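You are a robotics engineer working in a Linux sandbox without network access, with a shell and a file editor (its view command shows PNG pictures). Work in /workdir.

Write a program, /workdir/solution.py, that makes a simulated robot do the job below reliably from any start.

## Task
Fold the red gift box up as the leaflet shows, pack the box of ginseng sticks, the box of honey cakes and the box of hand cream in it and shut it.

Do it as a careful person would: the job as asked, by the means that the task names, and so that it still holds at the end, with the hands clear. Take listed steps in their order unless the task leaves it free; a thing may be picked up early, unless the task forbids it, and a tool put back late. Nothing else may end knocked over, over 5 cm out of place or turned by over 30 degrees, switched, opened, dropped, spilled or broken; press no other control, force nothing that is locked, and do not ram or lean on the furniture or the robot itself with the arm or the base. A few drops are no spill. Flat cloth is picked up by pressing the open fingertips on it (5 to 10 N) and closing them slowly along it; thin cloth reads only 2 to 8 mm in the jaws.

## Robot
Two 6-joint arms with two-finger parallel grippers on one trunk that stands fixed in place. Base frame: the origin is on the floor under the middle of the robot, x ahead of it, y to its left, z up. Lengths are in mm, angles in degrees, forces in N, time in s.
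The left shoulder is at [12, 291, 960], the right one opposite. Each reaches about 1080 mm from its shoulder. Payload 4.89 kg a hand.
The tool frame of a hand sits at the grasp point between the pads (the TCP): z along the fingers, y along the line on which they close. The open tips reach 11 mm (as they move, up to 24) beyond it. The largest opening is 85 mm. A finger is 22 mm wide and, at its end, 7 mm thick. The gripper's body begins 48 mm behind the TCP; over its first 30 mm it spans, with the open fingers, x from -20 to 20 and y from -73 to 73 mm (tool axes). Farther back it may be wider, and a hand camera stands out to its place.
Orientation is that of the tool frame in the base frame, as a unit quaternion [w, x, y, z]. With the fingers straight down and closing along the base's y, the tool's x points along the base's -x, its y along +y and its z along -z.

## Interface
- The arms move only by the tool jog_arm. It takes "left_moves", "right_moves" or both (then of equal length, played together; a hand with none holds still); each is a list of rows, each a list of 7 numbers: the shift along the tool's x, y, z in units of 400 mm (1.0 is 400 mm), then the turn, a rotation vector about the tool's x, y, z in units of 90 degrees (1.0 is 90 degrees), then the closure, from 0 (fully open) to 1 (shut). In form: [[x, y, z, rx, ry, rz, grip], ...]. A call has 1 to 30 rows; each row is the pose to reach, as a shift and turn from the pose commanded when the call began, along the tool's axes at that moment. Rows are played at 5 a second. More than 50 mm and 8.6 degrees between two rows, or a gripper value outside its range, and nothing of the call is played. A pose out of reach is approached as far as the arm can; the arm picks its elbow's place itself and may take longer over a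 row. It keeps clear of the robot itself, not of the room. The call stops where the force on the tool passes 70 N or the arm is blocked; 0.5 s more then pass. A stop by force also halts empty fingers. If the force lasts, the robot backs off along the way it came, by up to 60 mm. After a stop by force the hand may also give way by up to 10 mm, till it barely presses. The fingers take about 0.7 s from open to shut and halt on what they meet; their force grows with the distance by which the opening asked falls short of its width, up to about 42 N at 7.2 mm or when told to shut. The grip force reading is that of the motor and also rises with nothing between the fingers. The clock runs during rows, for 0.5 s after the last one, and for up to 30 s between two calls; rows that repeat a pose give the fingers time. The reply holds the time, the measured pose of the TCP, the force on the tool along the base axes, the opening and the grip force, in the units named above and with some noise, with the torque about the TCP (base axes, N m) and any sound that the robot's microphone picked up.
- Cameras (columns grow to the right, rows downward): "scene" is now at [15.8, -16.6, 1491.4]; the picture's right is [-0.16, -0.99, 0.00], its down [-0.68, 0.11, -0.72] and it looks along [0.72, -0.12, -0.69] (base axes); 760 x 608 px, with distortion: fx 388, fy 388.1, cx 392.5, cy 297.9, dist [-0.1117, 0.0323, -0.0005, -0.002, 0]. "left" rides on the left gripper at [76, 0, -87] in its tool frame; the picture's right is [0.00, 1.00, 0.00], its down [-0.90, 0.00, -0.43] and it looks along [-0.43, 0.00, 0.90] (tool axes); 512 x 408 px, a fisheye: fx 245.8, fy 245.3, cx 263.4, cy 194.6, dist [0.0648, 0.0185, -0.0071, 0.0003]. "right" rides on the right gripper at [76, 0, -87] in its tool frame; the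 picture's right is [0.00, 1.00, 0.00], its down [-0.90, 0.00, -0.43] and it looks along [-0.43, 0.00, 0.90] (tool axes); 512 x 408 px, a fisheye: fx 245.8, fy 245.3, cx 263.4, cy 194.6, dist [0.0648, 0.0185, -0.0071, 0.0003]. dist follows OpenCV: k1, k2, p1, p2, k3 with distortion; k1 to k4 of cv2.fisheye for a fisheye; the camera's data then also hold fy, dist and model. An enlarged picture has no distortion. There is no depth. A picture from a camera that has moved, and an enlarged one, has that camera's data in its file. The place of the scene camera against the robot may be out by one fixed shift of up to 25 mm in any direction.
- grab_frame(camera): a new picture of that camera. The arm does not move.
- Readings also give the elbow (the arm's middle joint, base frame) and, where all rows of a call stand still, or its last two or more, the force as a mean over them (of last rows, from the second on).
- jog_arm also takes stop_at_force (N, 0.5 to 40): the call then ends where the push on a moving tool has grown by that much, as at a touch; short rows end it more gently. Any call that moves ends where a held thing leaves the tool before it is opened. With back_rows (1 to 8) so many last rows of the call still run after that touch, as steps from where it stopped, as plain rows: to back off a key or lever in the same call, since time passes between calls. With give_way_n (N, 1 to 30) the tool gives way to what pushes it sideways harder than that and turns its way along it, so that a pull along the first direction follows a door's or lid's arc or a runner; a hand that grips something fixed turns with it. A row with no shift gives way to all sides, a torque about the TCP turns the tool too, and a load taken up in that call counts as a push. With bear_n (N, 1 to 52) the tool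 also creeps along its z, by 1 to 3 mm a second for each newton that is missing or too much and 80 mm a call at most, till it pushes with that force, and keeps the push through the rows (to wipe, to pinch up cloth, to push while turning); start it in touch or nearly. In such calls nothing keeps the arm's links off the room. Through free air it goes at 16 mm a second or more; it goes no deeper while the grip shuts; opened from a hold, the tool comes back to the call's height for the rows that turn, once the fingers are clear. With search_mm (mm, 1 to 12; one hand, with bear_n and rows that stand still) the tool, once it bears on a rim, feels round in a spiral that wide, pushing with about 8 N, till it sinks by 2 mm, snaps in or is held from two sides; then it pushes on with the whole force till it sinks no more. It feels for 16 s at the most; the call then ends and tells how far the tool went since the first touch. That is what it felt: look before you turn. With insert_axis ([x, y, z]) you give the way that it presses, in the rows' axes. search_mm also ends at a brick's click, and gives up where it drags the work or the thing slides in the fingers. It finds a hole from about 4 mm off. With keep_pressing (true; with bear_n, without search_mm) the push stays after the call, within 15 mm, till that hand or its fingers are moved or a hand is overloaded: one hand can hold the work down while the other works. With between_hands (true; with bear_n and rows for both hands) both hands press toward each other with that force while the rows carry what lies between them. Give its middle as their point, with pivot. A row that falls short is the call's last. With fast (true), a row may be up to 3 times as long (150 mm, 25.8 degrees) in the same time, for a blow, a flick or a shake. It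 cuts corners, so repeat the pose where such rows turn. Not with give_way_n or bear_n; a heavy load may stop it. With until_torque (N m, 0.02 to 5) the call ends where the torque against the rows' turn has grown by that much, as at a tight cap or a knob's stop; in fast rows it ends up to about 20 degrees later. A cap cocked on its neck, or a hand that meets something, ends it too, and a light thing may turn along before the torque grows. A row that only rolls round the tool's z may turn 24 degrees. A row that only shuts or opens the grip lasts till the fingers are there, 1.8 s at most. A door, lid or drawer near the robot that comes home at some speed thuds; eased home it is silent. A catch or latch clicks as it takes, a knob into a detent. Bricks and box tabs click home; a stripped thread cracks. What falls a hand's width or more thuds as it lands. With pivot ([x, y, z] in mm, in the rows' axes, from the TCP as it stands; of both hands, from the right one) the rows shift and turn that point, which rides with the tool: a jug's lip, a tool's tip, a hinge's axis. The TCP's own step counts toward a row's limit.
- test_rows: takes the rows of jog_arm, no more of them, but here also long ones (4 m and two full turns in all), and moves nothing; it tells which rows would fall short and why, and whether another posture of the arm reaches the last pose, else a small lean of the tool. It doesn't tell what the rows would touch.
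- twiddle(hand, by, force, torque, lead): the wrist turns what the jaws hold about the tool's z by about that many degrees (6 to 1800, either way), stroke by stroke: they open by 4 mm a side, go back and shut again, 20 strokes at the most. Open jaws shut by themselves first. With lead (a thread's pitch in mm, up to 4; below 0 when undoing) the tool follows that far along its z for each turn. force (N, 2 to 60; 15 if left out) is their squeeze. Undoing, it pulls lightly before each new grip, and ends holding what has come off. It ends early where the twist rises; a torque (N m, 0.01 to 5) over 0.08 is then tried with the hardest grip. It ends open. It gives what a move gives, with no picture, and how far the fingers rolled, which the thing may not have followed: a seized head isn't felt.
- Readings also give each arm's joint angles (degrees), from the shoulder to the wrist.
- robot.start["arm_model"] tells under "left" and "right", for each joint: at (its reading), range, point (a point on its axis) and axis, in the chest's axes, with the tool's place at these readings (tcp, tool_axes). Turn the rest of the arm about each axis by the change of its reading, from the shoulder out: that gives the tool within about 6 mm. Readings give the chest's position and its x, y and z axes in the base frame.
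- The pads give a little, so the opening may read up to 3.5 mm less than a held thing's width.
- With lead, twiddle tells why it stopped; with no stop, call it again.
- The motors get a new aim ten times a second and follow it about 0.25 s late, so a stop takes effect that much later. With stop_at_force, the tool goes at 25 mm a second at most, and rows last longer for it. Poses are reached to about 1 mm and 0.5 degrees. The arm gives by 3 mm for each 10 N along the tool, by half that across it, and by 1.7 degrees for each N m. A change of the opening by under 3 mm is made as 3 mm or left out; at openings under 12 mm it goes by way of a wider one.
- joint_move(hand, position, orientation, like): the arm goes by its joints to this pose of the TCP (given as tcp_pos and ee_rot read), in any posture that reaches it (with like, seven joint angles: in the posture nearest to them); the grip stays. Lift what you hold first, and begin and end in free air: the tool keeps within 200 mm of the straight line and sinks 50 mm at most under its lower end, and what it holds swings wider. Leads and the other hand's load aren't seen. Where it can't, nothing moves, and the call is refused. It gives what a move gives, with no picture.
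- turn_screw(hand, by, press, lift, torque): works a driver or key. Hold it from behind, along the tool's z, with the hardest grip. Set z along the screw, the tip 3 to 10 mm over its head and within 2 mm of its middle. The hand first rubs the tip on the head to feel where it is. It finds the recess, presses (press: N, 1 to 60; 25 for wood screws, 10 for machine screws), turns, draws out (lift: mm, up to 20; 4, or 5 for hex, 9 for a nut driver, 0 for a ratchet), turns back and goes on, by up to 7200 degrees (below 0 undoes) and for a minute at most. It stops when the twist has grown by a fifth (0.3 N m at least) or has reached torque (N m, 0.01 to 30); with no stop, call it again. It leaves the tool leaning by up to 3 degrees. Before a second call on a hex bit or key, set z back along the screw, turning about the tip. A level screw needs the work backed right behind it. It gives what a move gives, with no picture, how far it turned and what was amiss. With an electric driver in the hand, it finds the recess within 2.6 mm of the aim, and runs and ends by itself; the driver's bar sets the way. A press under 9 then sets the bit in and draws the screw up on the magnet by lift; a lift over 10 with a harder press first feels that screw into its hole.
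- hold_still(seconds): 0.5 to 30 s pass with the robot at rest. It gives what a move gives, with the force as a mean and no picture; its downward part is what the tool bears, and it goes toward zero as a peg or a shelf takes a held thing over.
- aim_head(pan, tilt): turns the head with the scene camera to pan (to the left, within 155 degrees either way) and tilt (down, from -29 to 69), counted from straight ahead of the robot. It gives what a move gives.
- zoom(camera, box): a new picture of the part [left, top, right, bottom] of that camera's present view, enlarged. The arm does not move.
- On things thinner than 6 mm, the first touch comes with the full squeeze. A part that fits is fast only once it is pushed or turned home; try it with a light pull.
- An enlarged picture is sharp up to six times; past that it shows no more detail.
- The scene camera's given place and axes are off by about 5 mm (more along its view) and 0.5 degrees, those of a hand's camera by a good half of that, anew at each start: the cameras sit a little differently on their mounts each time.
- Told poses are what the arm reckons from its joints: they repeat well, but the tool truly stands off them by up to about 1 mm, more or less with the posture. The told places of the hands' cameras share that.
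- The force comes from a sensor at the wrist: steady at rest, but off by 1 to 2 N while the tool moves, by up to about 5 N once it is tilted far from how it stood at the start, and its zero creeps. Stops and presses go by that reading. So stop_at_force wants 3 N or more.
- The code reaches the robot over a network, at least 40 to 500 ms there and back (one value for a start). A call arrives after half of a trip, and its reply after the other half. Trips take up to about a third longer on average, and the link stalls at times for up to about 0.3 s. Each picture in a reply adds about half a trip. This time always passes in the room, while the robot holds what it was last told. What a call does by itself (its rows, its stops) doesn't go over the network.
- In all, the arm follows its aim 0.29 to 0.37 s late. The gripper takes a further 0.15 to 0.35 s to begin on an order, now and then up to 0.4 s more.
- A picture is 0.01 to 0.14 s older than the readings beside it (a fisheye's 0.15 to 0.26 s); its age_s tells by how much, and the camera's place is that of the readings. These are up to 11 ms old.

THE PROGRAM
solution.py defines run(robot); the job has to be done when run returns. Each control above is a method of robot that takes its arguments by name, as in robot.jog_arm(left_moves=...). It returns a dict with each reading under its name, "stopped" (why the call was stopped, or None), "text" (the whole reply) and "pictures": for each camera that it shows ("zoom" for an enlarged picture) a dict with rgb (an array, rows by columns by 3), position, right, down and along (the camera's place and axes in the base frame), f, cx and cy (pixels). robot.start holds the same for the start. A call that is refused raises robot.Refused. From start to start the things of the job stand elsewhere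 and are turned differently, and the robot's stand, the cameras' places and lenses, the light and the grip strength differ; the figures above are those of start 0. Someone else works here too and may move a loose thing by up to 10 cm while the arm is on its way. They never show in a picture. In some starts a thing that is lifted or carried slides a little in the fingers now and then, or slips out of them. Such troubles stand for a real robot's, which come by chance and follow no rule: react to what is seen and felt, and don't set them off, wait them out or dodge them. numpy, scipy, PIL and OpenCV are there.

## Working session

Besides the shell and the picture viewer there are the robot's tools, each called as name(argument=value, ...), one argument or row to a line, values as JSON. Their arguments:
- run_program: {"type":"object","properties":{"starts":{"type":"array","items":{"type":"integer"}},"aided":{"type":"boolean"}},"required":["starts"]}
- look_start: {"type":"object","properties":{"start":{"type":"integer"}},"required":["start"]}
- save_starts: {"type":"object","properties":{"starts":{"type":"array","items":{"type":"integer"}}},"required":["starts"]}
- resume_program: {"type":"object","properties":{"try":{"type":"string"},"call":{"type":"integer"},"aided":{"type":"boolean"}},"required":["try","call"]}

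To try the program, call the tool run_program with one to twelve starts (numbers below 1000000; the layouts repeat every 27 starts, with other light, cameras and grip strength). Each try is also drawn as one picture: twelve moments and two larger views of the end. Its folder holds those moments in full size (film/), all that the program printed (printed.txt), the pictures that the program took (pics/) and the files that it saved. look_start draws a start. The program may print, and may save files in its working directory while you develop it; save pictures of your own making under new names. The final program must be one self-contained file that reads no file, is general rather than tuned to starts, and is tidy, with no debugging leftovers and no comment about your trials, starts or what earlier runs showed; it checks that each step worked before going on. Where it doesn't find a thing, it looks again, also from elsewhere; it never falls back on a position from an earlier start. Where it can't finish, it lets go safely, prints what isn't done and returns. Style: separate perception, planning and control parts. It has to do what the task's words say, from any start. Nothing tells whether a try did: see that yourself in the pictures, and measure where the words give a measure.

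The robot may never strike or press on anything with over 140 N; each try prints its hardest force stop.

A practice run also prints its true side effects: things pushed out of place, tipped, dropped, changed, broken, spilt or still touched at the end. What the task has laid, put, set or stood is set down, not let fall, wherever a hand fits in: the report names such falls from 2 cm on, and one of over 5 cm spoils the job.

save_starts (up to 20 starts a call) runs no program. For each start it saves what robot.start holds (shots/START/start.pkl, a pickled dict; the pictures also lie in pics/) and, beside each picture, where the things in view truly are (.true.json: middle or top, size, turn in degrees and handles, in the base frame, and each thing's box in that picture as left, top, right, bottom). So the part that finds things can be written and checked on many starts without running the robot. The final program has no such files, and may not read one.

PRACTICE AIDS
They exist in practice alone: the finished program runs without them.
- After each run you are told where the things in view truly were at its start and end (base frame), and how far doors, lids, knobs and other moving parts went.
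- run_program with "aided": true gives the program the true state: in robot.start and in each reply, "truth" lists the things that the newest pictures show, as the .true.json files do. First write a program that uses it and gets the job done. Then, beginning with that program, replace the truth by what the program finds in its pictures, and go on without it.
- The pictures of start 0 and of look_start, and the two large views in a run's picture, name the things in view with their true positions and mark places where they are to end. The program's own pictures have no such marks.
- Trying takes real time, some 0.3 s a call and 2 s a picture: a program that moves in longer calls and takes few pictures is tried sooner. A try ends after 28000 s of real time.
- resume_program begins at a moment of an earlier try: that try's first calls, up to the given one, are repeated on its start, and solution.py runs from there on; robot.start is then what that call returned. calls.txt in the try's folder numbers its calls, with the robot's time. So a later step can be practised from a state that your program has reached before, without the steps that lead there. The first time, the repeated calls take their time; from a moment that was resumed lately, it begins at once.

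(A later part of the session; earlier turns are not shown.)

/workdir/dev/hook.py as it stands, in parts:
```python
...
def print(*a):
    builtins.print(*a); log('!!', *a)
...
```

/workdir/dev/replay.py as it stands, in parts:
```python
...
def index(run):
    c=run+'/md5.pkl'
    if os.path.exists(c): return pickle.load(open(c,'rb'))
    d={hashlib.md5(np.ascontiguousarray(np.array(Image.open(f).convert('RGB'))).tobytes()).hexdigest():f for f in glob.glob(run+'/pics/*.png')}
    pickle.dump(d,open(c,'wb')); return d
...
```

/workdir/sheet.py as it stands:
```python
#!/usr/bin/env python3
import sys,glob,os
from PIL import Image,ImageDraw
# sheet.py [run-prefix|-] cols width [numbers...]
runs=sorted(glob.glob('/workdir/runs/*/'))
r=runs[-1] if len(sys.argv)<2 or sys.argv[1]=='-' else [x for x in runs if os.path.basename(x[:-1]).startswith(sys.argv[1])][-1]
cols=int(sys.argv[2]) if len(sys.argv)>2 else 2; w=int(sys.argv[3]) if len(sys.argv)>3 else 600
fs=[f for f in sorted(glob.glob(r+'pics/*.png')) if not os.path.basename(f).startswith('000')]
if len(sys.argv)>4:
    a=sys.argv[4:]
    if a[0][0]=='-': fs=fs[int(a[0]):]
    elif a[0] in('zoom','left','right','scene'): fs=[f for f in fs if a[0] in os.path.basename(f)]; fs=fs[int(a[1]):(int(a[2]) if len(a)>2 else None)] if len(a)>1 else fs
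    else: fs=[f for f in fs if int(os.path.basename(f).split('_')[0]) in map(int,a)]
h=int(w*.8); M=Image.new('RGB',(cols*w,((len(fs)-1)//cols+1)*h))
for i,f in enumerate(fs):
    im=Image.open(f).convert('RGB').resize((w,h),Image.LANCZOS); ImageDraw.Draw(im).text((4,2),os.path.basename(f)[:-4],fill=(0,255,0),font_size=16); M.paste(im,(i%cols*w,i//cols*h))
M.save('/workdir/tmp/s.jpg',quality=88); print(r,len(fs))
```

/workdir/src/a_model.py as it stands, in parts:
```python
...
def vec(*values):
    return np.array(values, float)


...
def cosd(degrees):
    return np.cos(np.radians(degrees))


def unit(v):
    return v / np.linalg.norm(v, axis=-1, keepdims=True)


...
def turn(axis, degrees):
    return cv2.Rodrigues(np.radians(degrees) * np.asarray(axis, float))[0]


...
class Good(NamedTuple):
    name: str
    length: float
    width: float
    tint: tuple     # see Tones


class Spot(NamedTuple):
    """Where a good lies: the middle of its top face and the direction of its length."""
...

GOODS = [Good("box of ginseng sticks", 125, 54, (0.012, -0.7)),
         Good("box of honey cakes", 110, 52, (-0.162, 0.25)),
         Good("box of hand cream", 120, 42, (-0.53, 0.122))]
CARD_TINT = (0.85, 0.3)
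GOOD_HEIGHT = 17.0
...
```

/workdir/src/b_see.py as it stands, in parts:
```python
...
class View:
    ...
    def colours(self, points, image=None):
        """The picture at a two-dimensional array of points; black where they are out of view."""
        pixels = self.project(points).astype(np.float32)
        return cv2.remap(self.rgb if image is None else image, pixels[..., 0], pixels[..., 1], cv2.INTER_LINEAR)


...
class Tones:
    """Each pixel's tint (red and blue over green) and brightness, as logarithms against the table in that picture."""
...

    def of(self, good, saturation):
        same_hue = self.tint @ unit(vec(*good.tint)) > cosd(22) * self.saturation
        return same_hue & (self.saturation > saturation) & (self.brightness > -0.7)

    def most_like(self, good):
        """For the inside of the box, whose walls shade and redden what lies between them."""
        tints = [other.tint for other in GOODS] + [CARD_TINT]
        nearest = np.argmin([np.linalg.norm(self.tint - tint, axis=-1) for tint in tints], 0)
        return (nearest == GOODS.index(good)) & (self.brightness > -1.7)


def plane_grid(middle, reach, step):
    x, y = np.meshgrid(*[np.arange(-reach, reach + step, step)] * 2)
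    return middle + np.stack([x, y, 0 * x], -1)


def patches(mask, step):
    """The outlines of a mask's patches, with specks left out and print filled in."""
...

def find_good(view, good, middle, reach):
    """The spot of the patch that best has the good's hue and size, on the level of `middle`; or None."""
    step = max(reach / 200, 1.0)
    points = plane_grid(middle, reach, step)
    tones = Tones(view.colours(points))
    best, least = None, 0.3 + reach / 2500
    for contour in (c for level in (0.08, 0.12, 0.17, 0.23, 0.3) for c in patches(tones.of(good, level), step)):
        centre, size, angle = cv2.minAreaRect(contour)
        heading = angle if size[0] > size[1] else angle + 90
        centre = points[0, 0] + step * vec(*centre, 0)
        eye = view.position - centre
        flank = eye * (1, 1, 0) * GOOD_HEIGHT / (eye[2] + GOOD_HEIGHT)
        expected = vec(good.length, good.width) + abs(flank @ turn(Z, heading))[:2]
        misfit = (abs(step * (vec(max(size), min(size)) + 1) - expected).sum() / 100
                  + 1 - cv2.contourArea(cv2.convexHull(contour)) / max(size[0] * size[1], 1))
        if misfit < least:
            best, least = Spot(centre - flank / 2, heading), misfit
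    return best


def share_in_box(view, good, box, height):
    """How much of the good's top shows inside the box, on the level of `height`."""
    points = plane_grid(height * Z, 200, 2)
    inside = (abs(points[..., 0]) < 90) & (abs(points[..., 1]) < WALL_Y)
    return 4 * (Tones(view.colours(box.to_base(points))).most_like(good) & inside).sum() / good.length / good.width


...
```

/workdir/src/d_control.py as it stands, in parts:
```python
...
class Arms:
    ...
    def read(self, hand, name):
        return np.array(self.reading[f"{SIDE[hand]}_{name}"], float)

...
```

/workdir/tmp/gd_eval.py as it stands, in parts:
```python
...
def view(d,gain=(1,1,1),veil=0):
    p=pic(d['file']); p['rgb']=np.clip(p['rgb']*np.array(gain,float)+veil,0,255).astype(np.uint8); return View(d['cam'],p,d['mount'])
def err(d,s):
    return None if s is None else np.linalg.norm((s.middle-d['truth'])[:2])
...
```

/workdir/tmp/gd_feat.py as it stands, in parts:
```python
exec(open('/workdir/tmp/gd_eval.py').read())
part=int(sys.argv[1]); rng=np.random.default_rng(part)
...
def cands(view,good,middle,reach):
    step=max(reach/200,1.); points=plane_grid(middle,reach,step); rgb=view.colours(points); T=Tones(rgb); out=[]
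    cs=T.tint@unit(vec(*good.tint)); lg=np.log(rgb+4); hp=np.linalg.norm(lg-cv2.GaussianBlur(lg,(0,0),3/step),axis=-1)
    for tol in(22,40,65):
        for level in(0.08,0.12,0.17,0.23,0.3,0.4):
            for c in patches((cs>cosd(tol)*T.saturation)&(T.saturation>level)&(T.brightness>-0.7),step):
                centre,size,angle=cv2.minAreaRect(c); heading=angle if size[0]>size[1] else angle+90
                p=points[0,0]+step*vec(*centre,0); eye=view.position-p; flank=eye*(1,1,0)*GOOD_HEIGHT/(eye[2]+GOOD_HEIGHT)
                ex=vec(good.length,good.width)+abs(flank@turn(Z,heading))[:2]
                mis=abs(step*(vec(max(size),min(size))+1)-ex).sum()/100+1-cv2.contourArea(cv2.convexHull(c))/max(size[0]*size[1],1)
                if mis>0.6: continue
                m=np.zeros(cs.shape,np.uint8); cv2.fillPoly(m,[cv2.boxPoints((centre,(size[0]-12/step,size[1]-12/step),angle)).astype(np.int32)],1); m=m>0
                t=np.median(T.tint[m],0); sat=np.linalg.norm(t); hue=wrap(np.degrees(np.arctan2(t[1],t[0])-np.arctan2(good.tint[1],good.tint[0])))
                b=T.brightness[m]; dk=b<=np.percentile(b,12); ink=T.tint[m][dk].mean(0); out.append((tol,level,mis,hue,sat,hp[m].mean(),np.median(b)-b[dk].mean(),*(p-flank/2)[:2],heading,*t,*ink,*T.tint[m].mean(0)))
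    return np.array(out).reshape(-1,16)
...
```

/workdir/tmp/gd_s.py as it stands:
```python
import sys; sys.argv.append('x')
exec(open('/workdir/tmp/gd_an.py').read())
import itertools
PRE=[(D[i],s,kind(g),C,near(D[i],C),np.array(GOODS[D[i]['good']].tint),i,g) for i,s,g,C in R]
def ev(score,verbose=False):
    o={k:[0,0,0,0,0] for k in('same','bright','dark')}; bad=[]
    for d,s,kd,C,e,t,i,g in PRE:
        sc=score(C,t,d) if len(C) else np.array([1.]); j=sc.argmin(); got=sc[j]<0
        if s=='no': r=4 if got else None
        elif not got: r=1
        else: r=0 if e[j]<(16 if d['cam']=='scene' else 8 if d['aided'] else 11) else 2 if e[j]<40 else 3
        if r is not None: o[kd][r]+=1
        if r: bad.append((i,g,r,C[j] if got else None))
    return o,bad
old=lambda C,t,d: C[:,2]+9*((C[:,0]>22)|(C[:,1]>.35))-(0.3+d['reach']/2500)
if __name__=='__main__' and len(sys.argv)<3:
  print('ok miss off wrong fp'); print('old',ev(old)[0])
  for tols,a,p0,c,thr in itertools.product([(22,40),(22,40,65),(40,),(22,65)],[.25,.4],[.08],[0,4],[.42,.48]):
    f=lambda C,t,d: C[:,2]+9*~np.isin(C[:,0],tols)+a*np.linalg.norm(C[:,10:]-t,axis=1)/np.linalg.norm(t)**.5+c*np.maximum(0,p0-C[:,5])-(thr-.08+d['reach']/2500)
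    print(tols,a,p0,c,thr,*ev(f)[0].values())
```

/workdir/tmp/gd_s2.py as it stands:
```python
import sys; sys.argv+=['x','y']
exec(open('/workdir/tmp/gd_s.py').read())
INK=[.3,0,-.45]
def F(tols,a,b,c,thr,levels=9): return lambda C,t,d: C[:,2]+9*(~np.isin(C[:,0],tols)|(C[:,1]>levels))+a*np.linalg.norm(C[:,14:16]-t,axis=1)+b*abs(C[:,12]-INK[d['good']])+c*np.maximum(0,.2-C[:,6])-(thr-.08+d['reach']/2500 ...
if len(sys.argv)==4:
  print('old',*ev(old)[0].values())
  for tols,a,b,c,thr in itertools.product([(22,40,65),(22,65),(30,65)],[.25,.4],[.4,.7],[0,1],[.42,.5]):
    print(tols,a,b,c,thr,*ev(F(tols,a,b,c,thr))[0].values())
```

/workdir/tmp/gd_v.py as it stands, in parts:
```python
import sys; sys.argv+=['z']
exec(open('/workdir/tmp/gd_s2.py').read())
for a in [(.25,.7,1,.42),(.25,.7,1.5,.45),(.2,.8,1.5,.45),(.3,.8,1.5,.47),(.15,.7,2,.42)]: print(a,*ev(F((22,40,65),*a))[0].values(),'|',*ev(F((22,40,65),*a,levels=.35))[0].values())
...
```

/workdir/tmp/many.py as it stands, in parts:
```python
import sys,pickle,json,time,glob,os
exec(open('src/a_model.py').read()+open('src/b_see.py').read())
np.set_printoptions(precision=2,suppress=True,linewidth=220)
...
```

View /workdir/tmp/s.jpg

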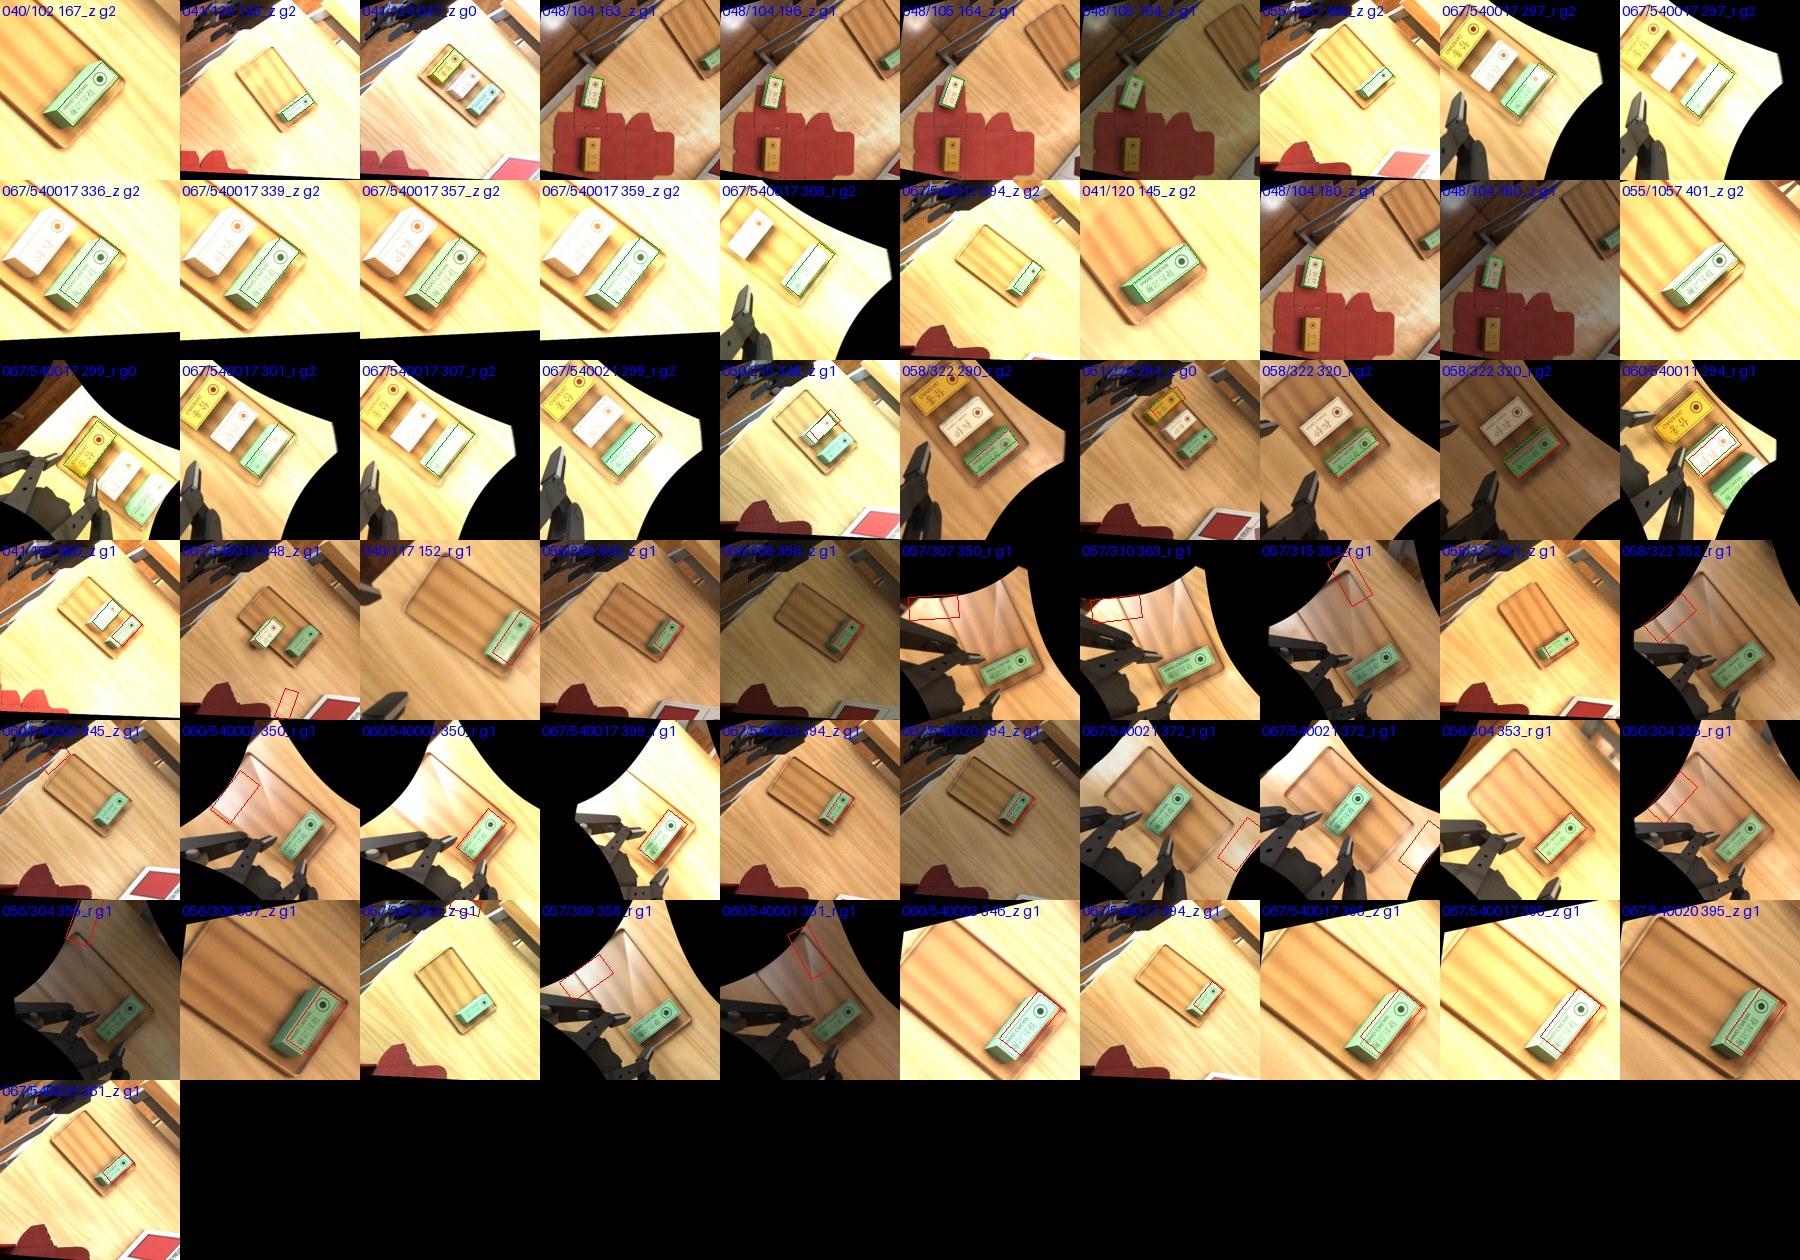

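```bash
cd /workdir && cat > tmp/g1.py <<'E'
exec(open('/workdir/tmp/gd_eval.py').read())
for cam in('scene','right'):
  out=[]
  for d in [d for d in D if d['aided'] and d['cam']==cam and d['reach']<=200 and d['old'] and err(d,Spot(*d['old']))<20][::5]:
    v=view(d); good=GOODS[d['good']]; points=plane_grid(d['middle'],d['reach'],1.); T=Tones(v.colours(points))
    for c in patches(T.of(good,.17),1.):
        centre,size,angle=cv2.minAreaRect(c); p=points[0,0]+vec(*centre,0); heading=angle if size[0]>size[1] else angle+90
        if np.linalg.norm((p-d['truth'])[:2])<30 and max(size)>90:
            eye=v.position-p; flank=eye*(1,1,0)*GOOD_HEIGHT/(eye[2]+GOOD_HEIGHT); R=turn(Z,heading)
            out.append((d['good'],max(size)+1-good.length,min(size)+1-good.width,*abs(flank@R)[:2],100*(1-cv2.contourArea(cv2.convexHull(c))/size[0]/size[1]),*((p-d['truth'])@R*np.sign(flank@R))[:2],(heading-d['yaw']+90)%180-90))
  out=np.array(out)
  for g in range(3): print(cam,g,(out[:,0]==g).sum(),np.median(out[out[:,0]==g],0)[1:],out[out[:,0]==g].std(0)[1:])
E
python3 tmp/g1.py; python3 sheet.py 067_start540016 4 470 325 327 344 346 348 349 351 353
```

```text
scene 0 11 [ 7.7  8.  22.7  6.5  2.8  3.8  3.3 -0. ] [4.8 6.3 1.1 2.8 2.7 2.1 3.5 0.4]
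scene 1 7 [ 7.3  8.1 23.5  8.3  4.   2.9  4.5 -0.1] [7.8 2.5 1.1 2.6 0.8 3.4 2.2 0.4]
scene 2 7 [16.1 12.  22.5 11.5  3.6  6.2  5.6  0.2] [2.9 2.6 1.1 2.5 1.2 1.1 2.4 0.3]
right 0 16 [ 3.6  2.8  2.4  0.2  1.6 -0.2  0.3 -0.2] [0.8 0.8 1.3 0.1 0.6 0.6 0.8 0.5]
right 1 28 [ 1.5  1.9  1.9  0.1  1.5 -0.   0.4  0. ] [5.2 0.5 2.  1.5 2.3 2.7 0.7 0.4]
right 2 20 [ 2.2  2.1  3.2  0.2  1.7 -0.  -0.1  0.2] [0.9 0.7 1.6 0.4 0.2 0.8 0.7 0.3]
/workdir/runs/067_start540016/ 8
```

View /workdir/tmp/s.jpg

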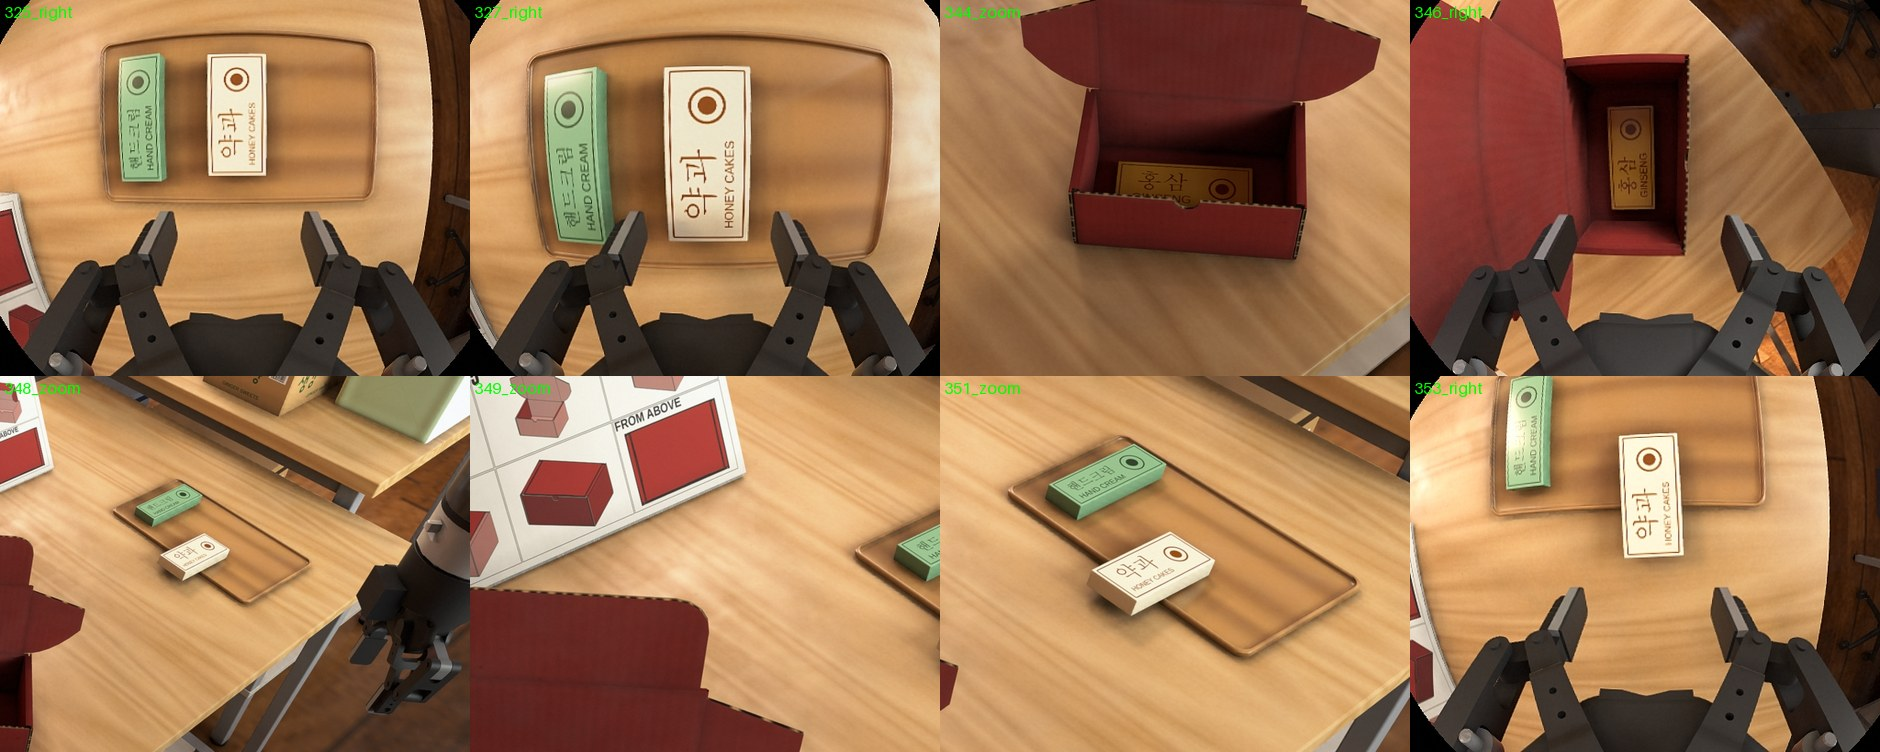

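```bash
cd /workdir && python3 - <<'E'
s=open('tmp/gd_feat.py').read()
old=s[s.index("                ex=vec("):s.index("                if mis>0.6")]
new='''                Rz=turn(Z,heading); fl=(flank@Rz)[:2]; exc=step*(vec(max(size),min(size))+1)-(good.length,good.width); seen=np.clip(exc,0,abs(fl))
                mis=abs(exc-seen).sum()/100+1-cv2.contourArea(cv2.convexHull(c))/max(size[0]*size[1],1); flank=Rz[:,:2]@(np.sign(fl)*seen)
'''
s=s.replace(old,new); open('tmp/gd_feat.py','w').write(s)
s=open('tmp/gd_s2.py').read()
s=s.replace("c*np.maximum(0,.2-C[:,6])-(thr-.08+d['reach']/2500)","c*np.maximum(0,abs(C[:,6]-.6)-.4)-thr")
s=s[:s.index("  for tols,a,b")]+'''  for tols,a,b,c,thr in itertools.product([(22,40,65)],[.2,.35],[.7,1],[1,2],[.36,.42,.48]):
    print(tols,a,b,c,thr,*ev(F(tols,a,b,c,thr))[0].values())
'''
open('tmp/gd_s2.py','w').write(s)
E
export OMP_NUM_THREADS=1 OPENBLAS_NUM_THREADS=1; (python3 tmp/gd_feat.py 0 & python3 tmp/gd_feat.py 1; wait); python3 tmp/gd_s2.py
```

```text
old [1133, 17, 6, 4, 41] [319, 36, 0, 14, 18] [195, 4, 1, 0, 6]
(22, 40, 65) 0.2 0.7 1 0.36 [1149, 9, 2, 0, 11] [356, 11, 0, 2, 9] [198, 2, 0, 0, 3]
(22, 40, 65) 0.2 0.7 1 0.42 [1151, 6, 3, 0, 23] [358, 9, 0, 2, 18] [198, 2, 0, 0, 6]
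(22, 40, 65) 0.2 0.7 1 0.48 [1152, 2, 3, 3, 50] [359, 7, 1, 2, 25] [198, 2, 0, 0, 8]
(22, 40, 65) 0.2 0.7 2 0.36 [1148, 10, 2, 0, 10] [355, 11, 0, 3, 7] [198, 2, 0, 0, 2]
(22, 40, 65) 0.2 0.7 2 0.42 [1150, 7, 3, 0, 17] [357, 9, 0, 3, 16] [198, 2, 0, 0, 6]
(22, 40, 65) 0.2 0.7 2 0.48 [1150, 7, 3, 0, 45] [358, 7, 1, 3, 24] [198, 2, 0, 0, 7]
(22, 40, 65) 0.2 1 1 0.36 [1147, 11, 2, 0, 8] [351, 17, 0, 1, 3] [198, 2, 0, 0, 3]
(22, 40, 65) 0.2 1 1 0.42 [1151, 6, 3, 0, 17] [356, 12, 0, 1, 10] [198, 2, 0, 0, 3]
(22, 40, 65) 0.2 1 1 0.48 [1152, 5, 3, 0, 34] [359, 9, 0, 1, 16] [198, 2, 0, 0, 7]
(22, 40, 65) 0.2 1 2 0.36 [1147, 11, 2, 0, 8] [348, 20, 0, 1, 3] [198, 2, 0, 0, 2]
(22, 40, 65) 0.2 1 2 0.42 [1149, 8, 3, 0, 14] [354, 13, 0, 2, 7] [198, 2, 0, 0, 3]
(22, 40, 65) 0.2 1 2 0.48 [1150, 7, 3, 0, 30] [358, 9, 0, 2, 15] [198, 2, 0, 0, 6]
(22, 40, 65) 0.35 0.7 1 0.36 [1148, 10, 2, 0, 8] [351, 16, 0, 2, 6] [198, 2, 0, 0, 2]
(22, 40, 65) 0.35 0.7 1 0.42 [1151, 6, 3, 0, 15] [355, 12, 0, 2, 13] [198, 2, 0, 0, 4]
(22, 40, 65) 0.35 0.7 1 0.48 [1152, 2, 3, 3, 29] [358, 9, 0, 2, 21] [198, 2, 0, 0, 6]
(22, 40, 65) 0.35 0.7 2 0.36 [1147, 11, 2, 0, 8] [347, 18, 0, 4, 5] [198, 2, 0, 0, 2]
(22, 40, 65) 0.35 0.7 2 0.42 [1149, 8, 3, 0, 14] [353, 12, 0, 4, 11] [198, 2, 0, 0, 3]
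(22, 40, 65) 0.35 0.7 2 0.48 [1150, 7, 3, 0, 25] [356, 9, 0, 4, 19] [198, 2, 0, 0, 6]
(22, 40, 65) 0.35 1 1 0.36 [1145, 13, 2, 0, 6] [348, 20, 0, 1, 3] [198, 2, 0, 0, 1]
(22, 40, 65) 0.35 1 1 0.42 [1151, 6, 3, 0, 10] [352, 16, 0, 1, 9] [198, 2, 0, 0, 3]
(22, 40, 65) 0.35 1 1 0.48 [1151, 6, 3, 0, 26] [355, 13, 0, 1, 14] [198, 2, 0, 0, 5]
(22, 40, 65) 0.35 1 2 0.36 [1144, 14, 2, 0, 6] [344, 24, 0, 1, 3] [198, 2, 0, 0, 1]
(22, 40, 65) 0.35 1 2 0.42 [1149, 8, 3, 0, 10] [351, 16, 0, 2, 6] [198, 2, 0, 0, 2]
(22, 40, 65) 0.35 1 2 0.48 [1149, 8, 3, 0, 23] [353, 14, 0, 2, 11] [198, 2, 0, 0, 5]
```

```bash
cd /workdir && python3 - <<'E'
f='src/b_see.py'; s=open(f).read()
old=s[s.index("    def of(self, good, saturation):"):s.index("    def most_like(self, good):")]
new='''    def of(self, good, hue_range, saturation):
        same_hue = self.tint @ unit(vec(*good.tint)) > cosd(hue_range) * self.saturation
        return same_hue & (self.saturation > saturation) & (self.brightness > -0.7)

    def unlikeness(self, good, face):
        """Between the pixels `face` and the good's top. Glare washes a top out, but hardly the print on it."""
        tint, brightness = self.tint[face], self.brightness[face]
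        ink = brightness <= np.percentile(brightness, 12)
        contrast = np.median(brightness) - brightness[ink].mean()
        return (0.3 * np.linalg.norm(tint.mean(0) - good.tint) + 0.9 * abs(tint[ink, 0].mean() - good.ink)
                + max(0, 0.2 - contrast, contrast - 1))

'''
s=s.replace(old,new)
old=s[s.index("def find_good(view, good, middle, reach):"):s.index("def share_in_box(")]
new='''def find_good(view, good, middle, reach):
    """The spot of the patch that best has the good's size and colours, on the level of `middle`; or None."""
    step = max(reach / 200, 1.0)
    points = plane_grid(middle, reach, step)
    tones = Tones(view.colours(points))
    masks = (tones.of(good, *limits) for limits in product((22, 40, 65), (0.08, 0.12, 0.17, 0.23, 0.3, 0.4)))
    best, least = None, 0.42
    for contour in (contour for mask in masks for contour in patches(mask, step)):
        centre, size, angle = cv2.minAreaRect(contour)
        heading = angle if size[0] > size[1] else angle + 90
        place, axes = points[0, 0] + step * vec(*centre, 0), turn(Z, heading)[:, :2]
        eye = view.position - place
        side_faces = eye @ axes * GOOD_HEIGHT / (eye[2] + GOOD_HEIGHT)
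        excess = step * (vec(max(size), min(size)) + 1) - (good.length, good.width)
        flank = np.clip(excess, 0, abs(side_faces))     # as much of the side faces as the patch takes in
        misfit = abs(excess - flank).sum() / 100 + 1 - cv2.contourArea(cv2.convexHull(contour)) / max(np.prod(size), 1)
        if misfit < least:
            corners = cv2.boxPoints((centre, tuple(vec(*size) - 12 / step), angle)).astype(np.int32)
            misfit += tones.unlikeness(good, cv2.fillPoly(np.zeros(points.shape[:2], np.uint8), [corners], 1) > 0)
        if misfit < least:
            best, least = Spot(place - axes @ np.copysign(flank, side_faces) / 2, heading), misfit
    return best


'''
s=s.replace(old,new); open(f,'w').write(s)
f='src/a_model.py'; s=open(f).read()
s=s.replace('''    tint: tuple     # see Tones
''','''    tint: tuple     # see Tones
    ink: float      # the red tint of its print
''').replace("(0.012, -0.7))","(0.012, -0.7), 0.3)").replace("(-0.162, 0.25))","(-0.162, 0.25), 0.0)").replace("(-0.53, 0.122))","(-0.53, 0.122), -0.45)")
open(f,'w').write(s)
E
sed -n 1,32p src/a_model.py; grep -n "\.of(" src/*.py
```

```text
"""Folds the red gift box, packs the three small boxes in it and shuts it.

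The box frame lies on the table under the middle of the box's floor: x runs along the long
side to the right, y towards the lid, z up. Lengths are in mm, angles in degrees, forces in N.
A fold angle is 0 on the flat blank and 90 on the finished box.
"""
import re
from dataclasses import dataclass, field, replace
from functools import partial
from typing import NamedTuple

import cv2
import numpy as np
from scipy.spatial.transform import Rotation


# ======================================================================================
# Geometry, and the things of the job
# ======================================================================================

def vec(*values):
    return np.array(values, float)


def sind(degrees):
    return np.sin(np.radians(degrees))


def cosd(degrees):
    return np.cos(np.radians(degrees))


src/b_see.py:319:    masks = (tones.of(good, *limits) for limits in product((22, 40, 65), (0.08, 0.12, 0.17, 0.23, 0.3, 0.4)))
```

```bash
cd /workdir && head -30 src/a_model.py && diff -r bak/src067 src
```

```text
"""Folds the red gift box, packs the three small boxes in it and shuts it.

The box frame lies on the table under the middle of the box's floor: x runs along the long
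side to the right, y towards the lid, z up. Lengths are in mm, angles in degrees, forces in N.
A fold angle is 0 on the flat blank and 90 on the finished box.
"""
import re
from dataclasses import dataclass, field, replace
from functools import partial
from typing import NamedTuple

import cv2
import numpy as np
from scipy.spatial.transform import Rotation


# ======================================================================================
# Geometry, and the things of the job
# ======================================================================================

def vec(*values):
    return np.array(values, float)


def sind(degrees):
    return np.sin(np.radians(degrees))


def cosd(degrees):
    return np.cos(np.radians(degrees))
diff -r bak/src067/a_model.py src/a_model.py
147a148
>     ink: float      # the red tint of its print
156,158c157,159
< GOODS = [Good("box of ginseng sticks", 125, 54, (0.012, -0.7)),
<          Good("box of honey cakes", 110, 52, (-0.162, 0.25)),
<          Good("box of hand cream", 120, 42, (-0.53, 0.122))]
---
> GOODS = [Good("box of ginseng sticks", 125, 54, (0.012, -0.7), 0.3),
>          Good("box of honey cakes", 110, 52, (-0.162, 0.25), 0.0),
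>          Good("box of hand cream", 120, 42, (-0.53, 0.122), -0.45)]
diff -r bak/src067/b_see.py src/b_see.py
281,282c281,282
<     def of(self, good, saturation):
<         same_hue = self.tint @ unit(vec(*good.tint)) > cosd(22) * self.saturation
---
>     def of(self, good, hue_range, saturation):
>         same_hue = self.tint @ unit(vec(*good.tint)) > cosd(hue_range) * self.saturation
284a285,292
>     def unlikeness(self, good, face):
>         """Between the pixels `face` and the good's top. Glare washes a top out, but hardly the print on it."""
>         tint, brightness = self.tint[face], self.brightness[face]
>         ink = brightness <= np.percentile(brightness, 12)
>         contrast = np.median(brightness) - brightness[ink].mean()
>         return (0.3 * np.linalg.norm(tint.mean(0) - good.tint) + 0.9 * abs(tint[ink, 0].mean() - good.ink)
>                 + max(0, 0.2 - contrast, contrast - 1))
> 
307c315
<     """The spot of the patch that best has the good's hue and size, on the level of `middle`; or None."""
---
>     """The spot of the patch that best has the good's size and colours, on the level of `middle`; or None."""
311,312c319,321
<     best, least = None, 0.3 + reach / 2500
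<     for contour in (c for level in (0.08, 0.12, 0.17, 0.23, 0.3) for c in patches(tones.of(good, level), step)):
---
>     masks = (tones.of(good, *limits) for limits in product((22, 40, 65), (0.08, 0.12, 0.17, 0.23, 0.3, 0.4)))
>     best, least = None, 0.42
>     for contour in (contour for mask in masks for contour in patches(mask, step)):
315,320c324,332
<         centre = points[0, 0] + step * vec(*centre, 0)
<         eye = view.position - centre
<         flank = eye * (1, 1, 0) * GOOD_HEIGHT / (eye[2] + GOOD_HEIGHT)
<         expected = vec(good.length, good.width) + abs(flank @ turn(Z, heading))[:2]
<         misfit = (abs(step * (vec(max(size), min(size)) + 1) - expected).sum() / 100
<                   + 1 - cv2.contourArea(cv2.convexHull(contour)) / max(size[0] * size[1], 1))
---
>         place, axes = points[0, 0] + step * vec(*centre, 0), turn(Z, heading)[:, :2]
>         eye = view.position - place
>         side_faces = eye @ axes * GOOD_HEIGHT / (eye[2] + GOOD_HEIGHT)
>         excess = step * (vec(max(size), min(size)) + 1) - (good.length, good.width)
>         flank = np.clip(excess, 0, abs(side_faces))     # as much of the side faces as the patch takes in
>         misfit = abs(excess - flank).sum() / 100 + 1 - cv2.contourArea(cv2.convexHull(contour)) / max(np.prod(size), 1)
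>         if misfit < least:
>             corners = cv2.boxPoints((centre, tuple(vec(*size) - 12 / step), angle)).astype(np.int32)
>             misfit += tones.unlikeness(good, cv2.fillPoly(np.zeros(points.shape[:2], np.uint8), [corners], 1) > 0)
322c334
<             best, least = Spot(centre - flank / 2, heading), misfit
---
>             best, least = Spot(place - axes @ np.copysign(flank, side_faces) / 2, heading), misfit
```

```bash
cd /workdir && cat tmp/gd_eval.py && wc -l src/*.py solution.py
```

```text
exec(open('/workdir/dev/replay.py').read())
from PIL import ImageDraw
D=pickle.load(open('/workdir/tmp/gd.pkl','rb'))
def view(d,gain=(1,1,1),veil=0):
    p=pic(d['file']); p['rgb']=np.clip(p['rgb']*np.array(gain,float)+veil,0,255).astype(np.uint8); return View(d['cam'],p,d['mount'])
def err(d,s):
    return None if s is None else np.linalg.norm((s.middle-d['truth'])[:2])
def tol(d): return (10 if d['aided'] else 40) if d['cam']=='scene' else (6 if d['aided'] else 9)
def sheet(items,out='/workdir/tmp/s.jpg',cols=8,w=236):
    M=Image.new('RGB',(cols*w,(len(items)+cols-1)//cols*w))
    for i,(d,v,ss) in enumerate(items):
        st=d['reach']/200; pts=plane_grid(d['middle'],d['reach'],st); im=Image.fromarray(v.colours(pts).astype(np.uint8)).resize((w,w)); dr=ImageDraw.Draw(im); g=GOODS[d['good']]
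        for s,col in ss:
            if s is None: continue
            c=[((s.middle+turn(Z,s.heading)@vec(a*g.length/2,b*g.width/2,0)-pts[0,0])[:2]*w/2/d['reach']).tolist() for a,b in((-1,-1),(1,-1),(1,1),(-1,1),(-1,-1))]; dr.line([tuple(p) for p in c],fill=col,width=1)
        dr.text((2,2),f"{d['run'][:3]}/{d['run'][9:]} {os.path.basename(d['file'])[:5]} g{d['good']}",fill=(0,0,255),font_size=14); M.paste(im,(i%cols*w,i//cols*w))
    M.save(out,quality=88)
   164 src/a_model.py
   443 src/b_see.py
   479 src/c_plan.py
   169 src/d_control.py
   570 src/e_job.py
  1812 solution.py
  3637 total
```

```bash
cd /workdir && sed -i 's/^from functools import partial$/from functools import partial\nfrom itertools import product/' src/a_model.py && sed -n 255,345p src/b_see.py && cat dev/replay.py && cat mk.sh && ls tmp/gd*
```

```text
            planes = unit(np.cross(rays, edges.along[ok])) @ view.axes.T
            matches.append((view, edges.panel[ok], edges.flat[ok], planes, np.hypot(edges.pixel[ok], 0.7)))
        error = residuals(p, matches)
        slopes = np.stack([(residuals(p + d, matches) - error) / 0.01 for d in np.eye(len(p)) * 0.01], 1)
        step = np.zeros(len(p))
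        for scale in (reach, reach / 2, reach / 4, reach / 4):
            weighted = slopes.T / (1 + ((error + slopes @ step) / scale) ** 2) / 4
            step = -np.linalg.solve(weighted @ slopes + np.diag(spread ** -2.0), weighted @ error + p / spread ** 2)
        p += step
    fitted, errors = state(p)
    for view in views:
        view.position, view.axes = view.placed(errors[view.camera])
    return fitted, errors


class Tones:
    """Each pixel's tint (red and blue over green) and brightness, as logarithms against the table in that picture."""

    def __init__(self, rgb):
        red, green, blue = np.moveaxis(np.log(rgb + 4), -1, 0)
        tone, wood = np.stack([red - green, blue - green, green], -1), is_wood(rgb)
        if wood.any():
            tone -= np.median(tone[wood & (green >= np.median(green[wood]))], 0)
        self.tint, self.brightness = tone[..., :2], tone[..., 2]
        self.saturation = np.linalg.norm(self.tint, axis=-1)

    def of(self, good, hue_range, saturation):
        same_hue = self.tint @ unit(vec(*good.tint)) > cosd(hue_range) * self.saturation
        return same_hue & (self.saturation > saturation) & (self.brightness > -0.7)

    def unlikeness(self, good, face):
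        """Between the pixels `face` and the good's top. Glare washes a top out, but hardly the print on it."""
        tint, brightness = self.tint[face], self.brightness[face]
        ink = brightness <= np.percentile(brightness, 12)
        contrast = np.median(brightness) - brightness[ink].mean()
        return (0.3 * np.linalg.norm(tint.mean(0) - good.tint) + 0.9 * abs(tint[ink, 0].mean() - good.ink)
                + max(0, 0.2 - contrast, contrast - 1))

    def most_like(self, good):
        """For the inside of the box, whose walls shade and redden what lies between them."""
        tints = [other.tint for other in GOODS] + [CARD_TINT]
        nearest = np.argmin([np.linalg.norm(self.tint - tint, axis=-1) for tint in tints], 0)
        return (nearest == GOODS.index(good)) & (self.brightness > -1.7)


def plane_grid(middle, reach, step):
    x, y = np.meshgrid(*[np.arange(-reach, reach + step, step)] * 2)
    return middle + np.stack([x, y, 0 * x], -1)


def patches(mask, step):
    """The outlines of a mask's patches, with specks left out and print filled in."""
    mask = np.uint8(mask)
    for operation, size in ((cv2.MORPH_OPEN, 3), (cv2.MORPH_CLOSE, 14), (cv2.MORPH_OPEN, 10)):
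        brush = cv2.getStructuringElement(cv2.MORPH_ELLIPSE, (int(size / step) | 1,) * 2)
        mask = cv2.morphologyEx(mask, operation, brush)
    return cv2.findContours(mask, cv2.RETR_EXTERNAL, cv2.CHAIN_APPROX_NONE)[0]


def find_good(view, good, middle, reach):
    """The spot of the patch that best has the good's size and colours, on the level of `middle`; or None."""
    step = max(reach / 200, 1.0)
    points = plane_grid(middle, reach, step)
    tones = Tones(view.colours(points))
    masks = (tones.of(good, *limits) for limits in product((22, 40, 65), (0.08, 0.12, 0.17, 0.23, 0.3, 0.4)))
    best, least = None, 0.42
    for contour in (contour for mask in masks for contour in patches(mask, step)):
        centre, size, angle = cv2.minAreaRect(contour)
        heading = angle if size[0] > size[1] else angle + 90
        place, axes = points[0, 0] + step * vec(*centre, 0), turn(Z, heading)[:, :2]
        eye = view.position - place
        side_faces = eye @ axes * GOOD_HEIGHT / (eye[2] + GOOD_HEIGHT)
        excess = step * (vec(max(size), min(size)) + 1) - (good.length, good.width)
        flank = np.clip(excess, 0, abs(side_faces))     # as much of the side faces as the patch takes in
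        misfit = abs(excess - flank).sum() / 100 + 1 - cv2.contourArea(cv2.convexHull(contour)) / max(np.prod(size), 1)
        if misfit < least:
            corners = cv2.boxPoints((centre, tuple(vec(*size) - 12 / step), angle)).astype(np.int32)
            misfit += tones.unlikeness(good, cv2.fillPoly(np.zeros(points.shape[:2], np.uint8), [corners], 1) > 0)
        if misfit < least:
            best, least = Spot(place - axes @ np.copysign(flank, side_faces) / 2, heading), misfit
    return best


def share_in_box(view, good, box, height):
    """How much of the good's top shows inside the box, on the level of `height`."""
    points = plane_grid(height * Z, 200, 2)
    inside = (abs(points[..., 0]) < 90) & (abs(points[..., 1]) < WALL_Y)
    return 4 * (Tones(view.colours(box.to_base(points))).most_like(good) & inside).sum() / good.length / good.width


def table_share(view, middle, points):
"""helpers: replay the looks of a run offline"""
import sys,glob,json,pickle,hashlib,os,numpy as np,cv2
from PIL import Image
np.set_printoptions(precision=1,suppress=True,linewidth=200)
exec(''.join(open(f'/workdir/src/{f}.py').read() for f in('a_model','b_see','c_plan')))
def index(run):
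    c=run+'/md5.pkl'
    if os.path.exists(c): return pickle.load(open(c,'rb'))
    d={hashlib.md5(np.ascontiguousarray(np.array(Image.open(f).convert('RGB'))).tobytes()).hexdigest():f for f in glob.glob(run+'/pics/*.png')}
    pickle.dump(d,open(c,'wb')); return d
def pic(f):
    d=json.load(open(f[:-4]+'.json')); d={k:(np.array(v,float) if isinstance(v,list) else v) for k,v in d.items()}; d['rgb']=np.array(Image.open(f).convert('RGB')); d['file']=f; return d
def looks(run):
    run=sorted(glob.glob('/workdir/runs/'+run))[-1]; I=index(run); L=pickle.load(open(run+'/looks.pkl','rb'))
    for l in L: l['files']=[I.get(m) for c,m in l['pics']]; l['run']=os.path.basename(run)
    return L
def views(l): return [View(c,pic(f),l['mounts'][c]) for (c,m),f in zip(l['pics'],l['files'])]
def overlay(V,box,out='/workdir/tmp/o.jpg',w=640):
    ims=[]
    for v in V:
        im=np.ascontiguousarray(v.picture['rgb'][...,::-1]); k=w/im.shape[1]; im=cv2.resize(im,(w,int(w*.8)),interpolation=cv2.INTER_CUBIC)
        e=Edges(v,box); ok=np.isfinite(e.shifts(1.5+e.pixel/2)); bad=e.contradicted()
        for p,a,b in zip(v.project(e.point),ok,bad): cv2.circle(im,(int((p[0]+.5)*k),int((p[1]+.5)*k)),2 if b else 1,(255,0,0) if b else (0,255,0) if a else (0,255,255),-1)
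        ims.append(im)
    if len(ims)==3: ims.append(0*ims[0])
    cv2.imwrite(out,np.vstack([np.hstack(ims[i:i+2]) for i in range(0,len(ims),2)]) if len(ims)>1 else ims[0],[1,88])
def eyes(l,V):
    E=Eyes(None); E.mounts=dict(l['mounts']); E.calibrated=l['cal']; E.box_views=lambda b:V; return E
#!/bin/bash
cd /workdir; cat "$@" > solution.py
tmp/gd.pkl
tmp/gd_an.py
tmp/gd_build.py
tmp/gd_build2.py
tmp/gd_eval.py
tmp/gd_feat.py
tmp/gd_fix.py
tmp/gd_s.py
tmp/gd_s2.py
tmp/gd_v.py
```

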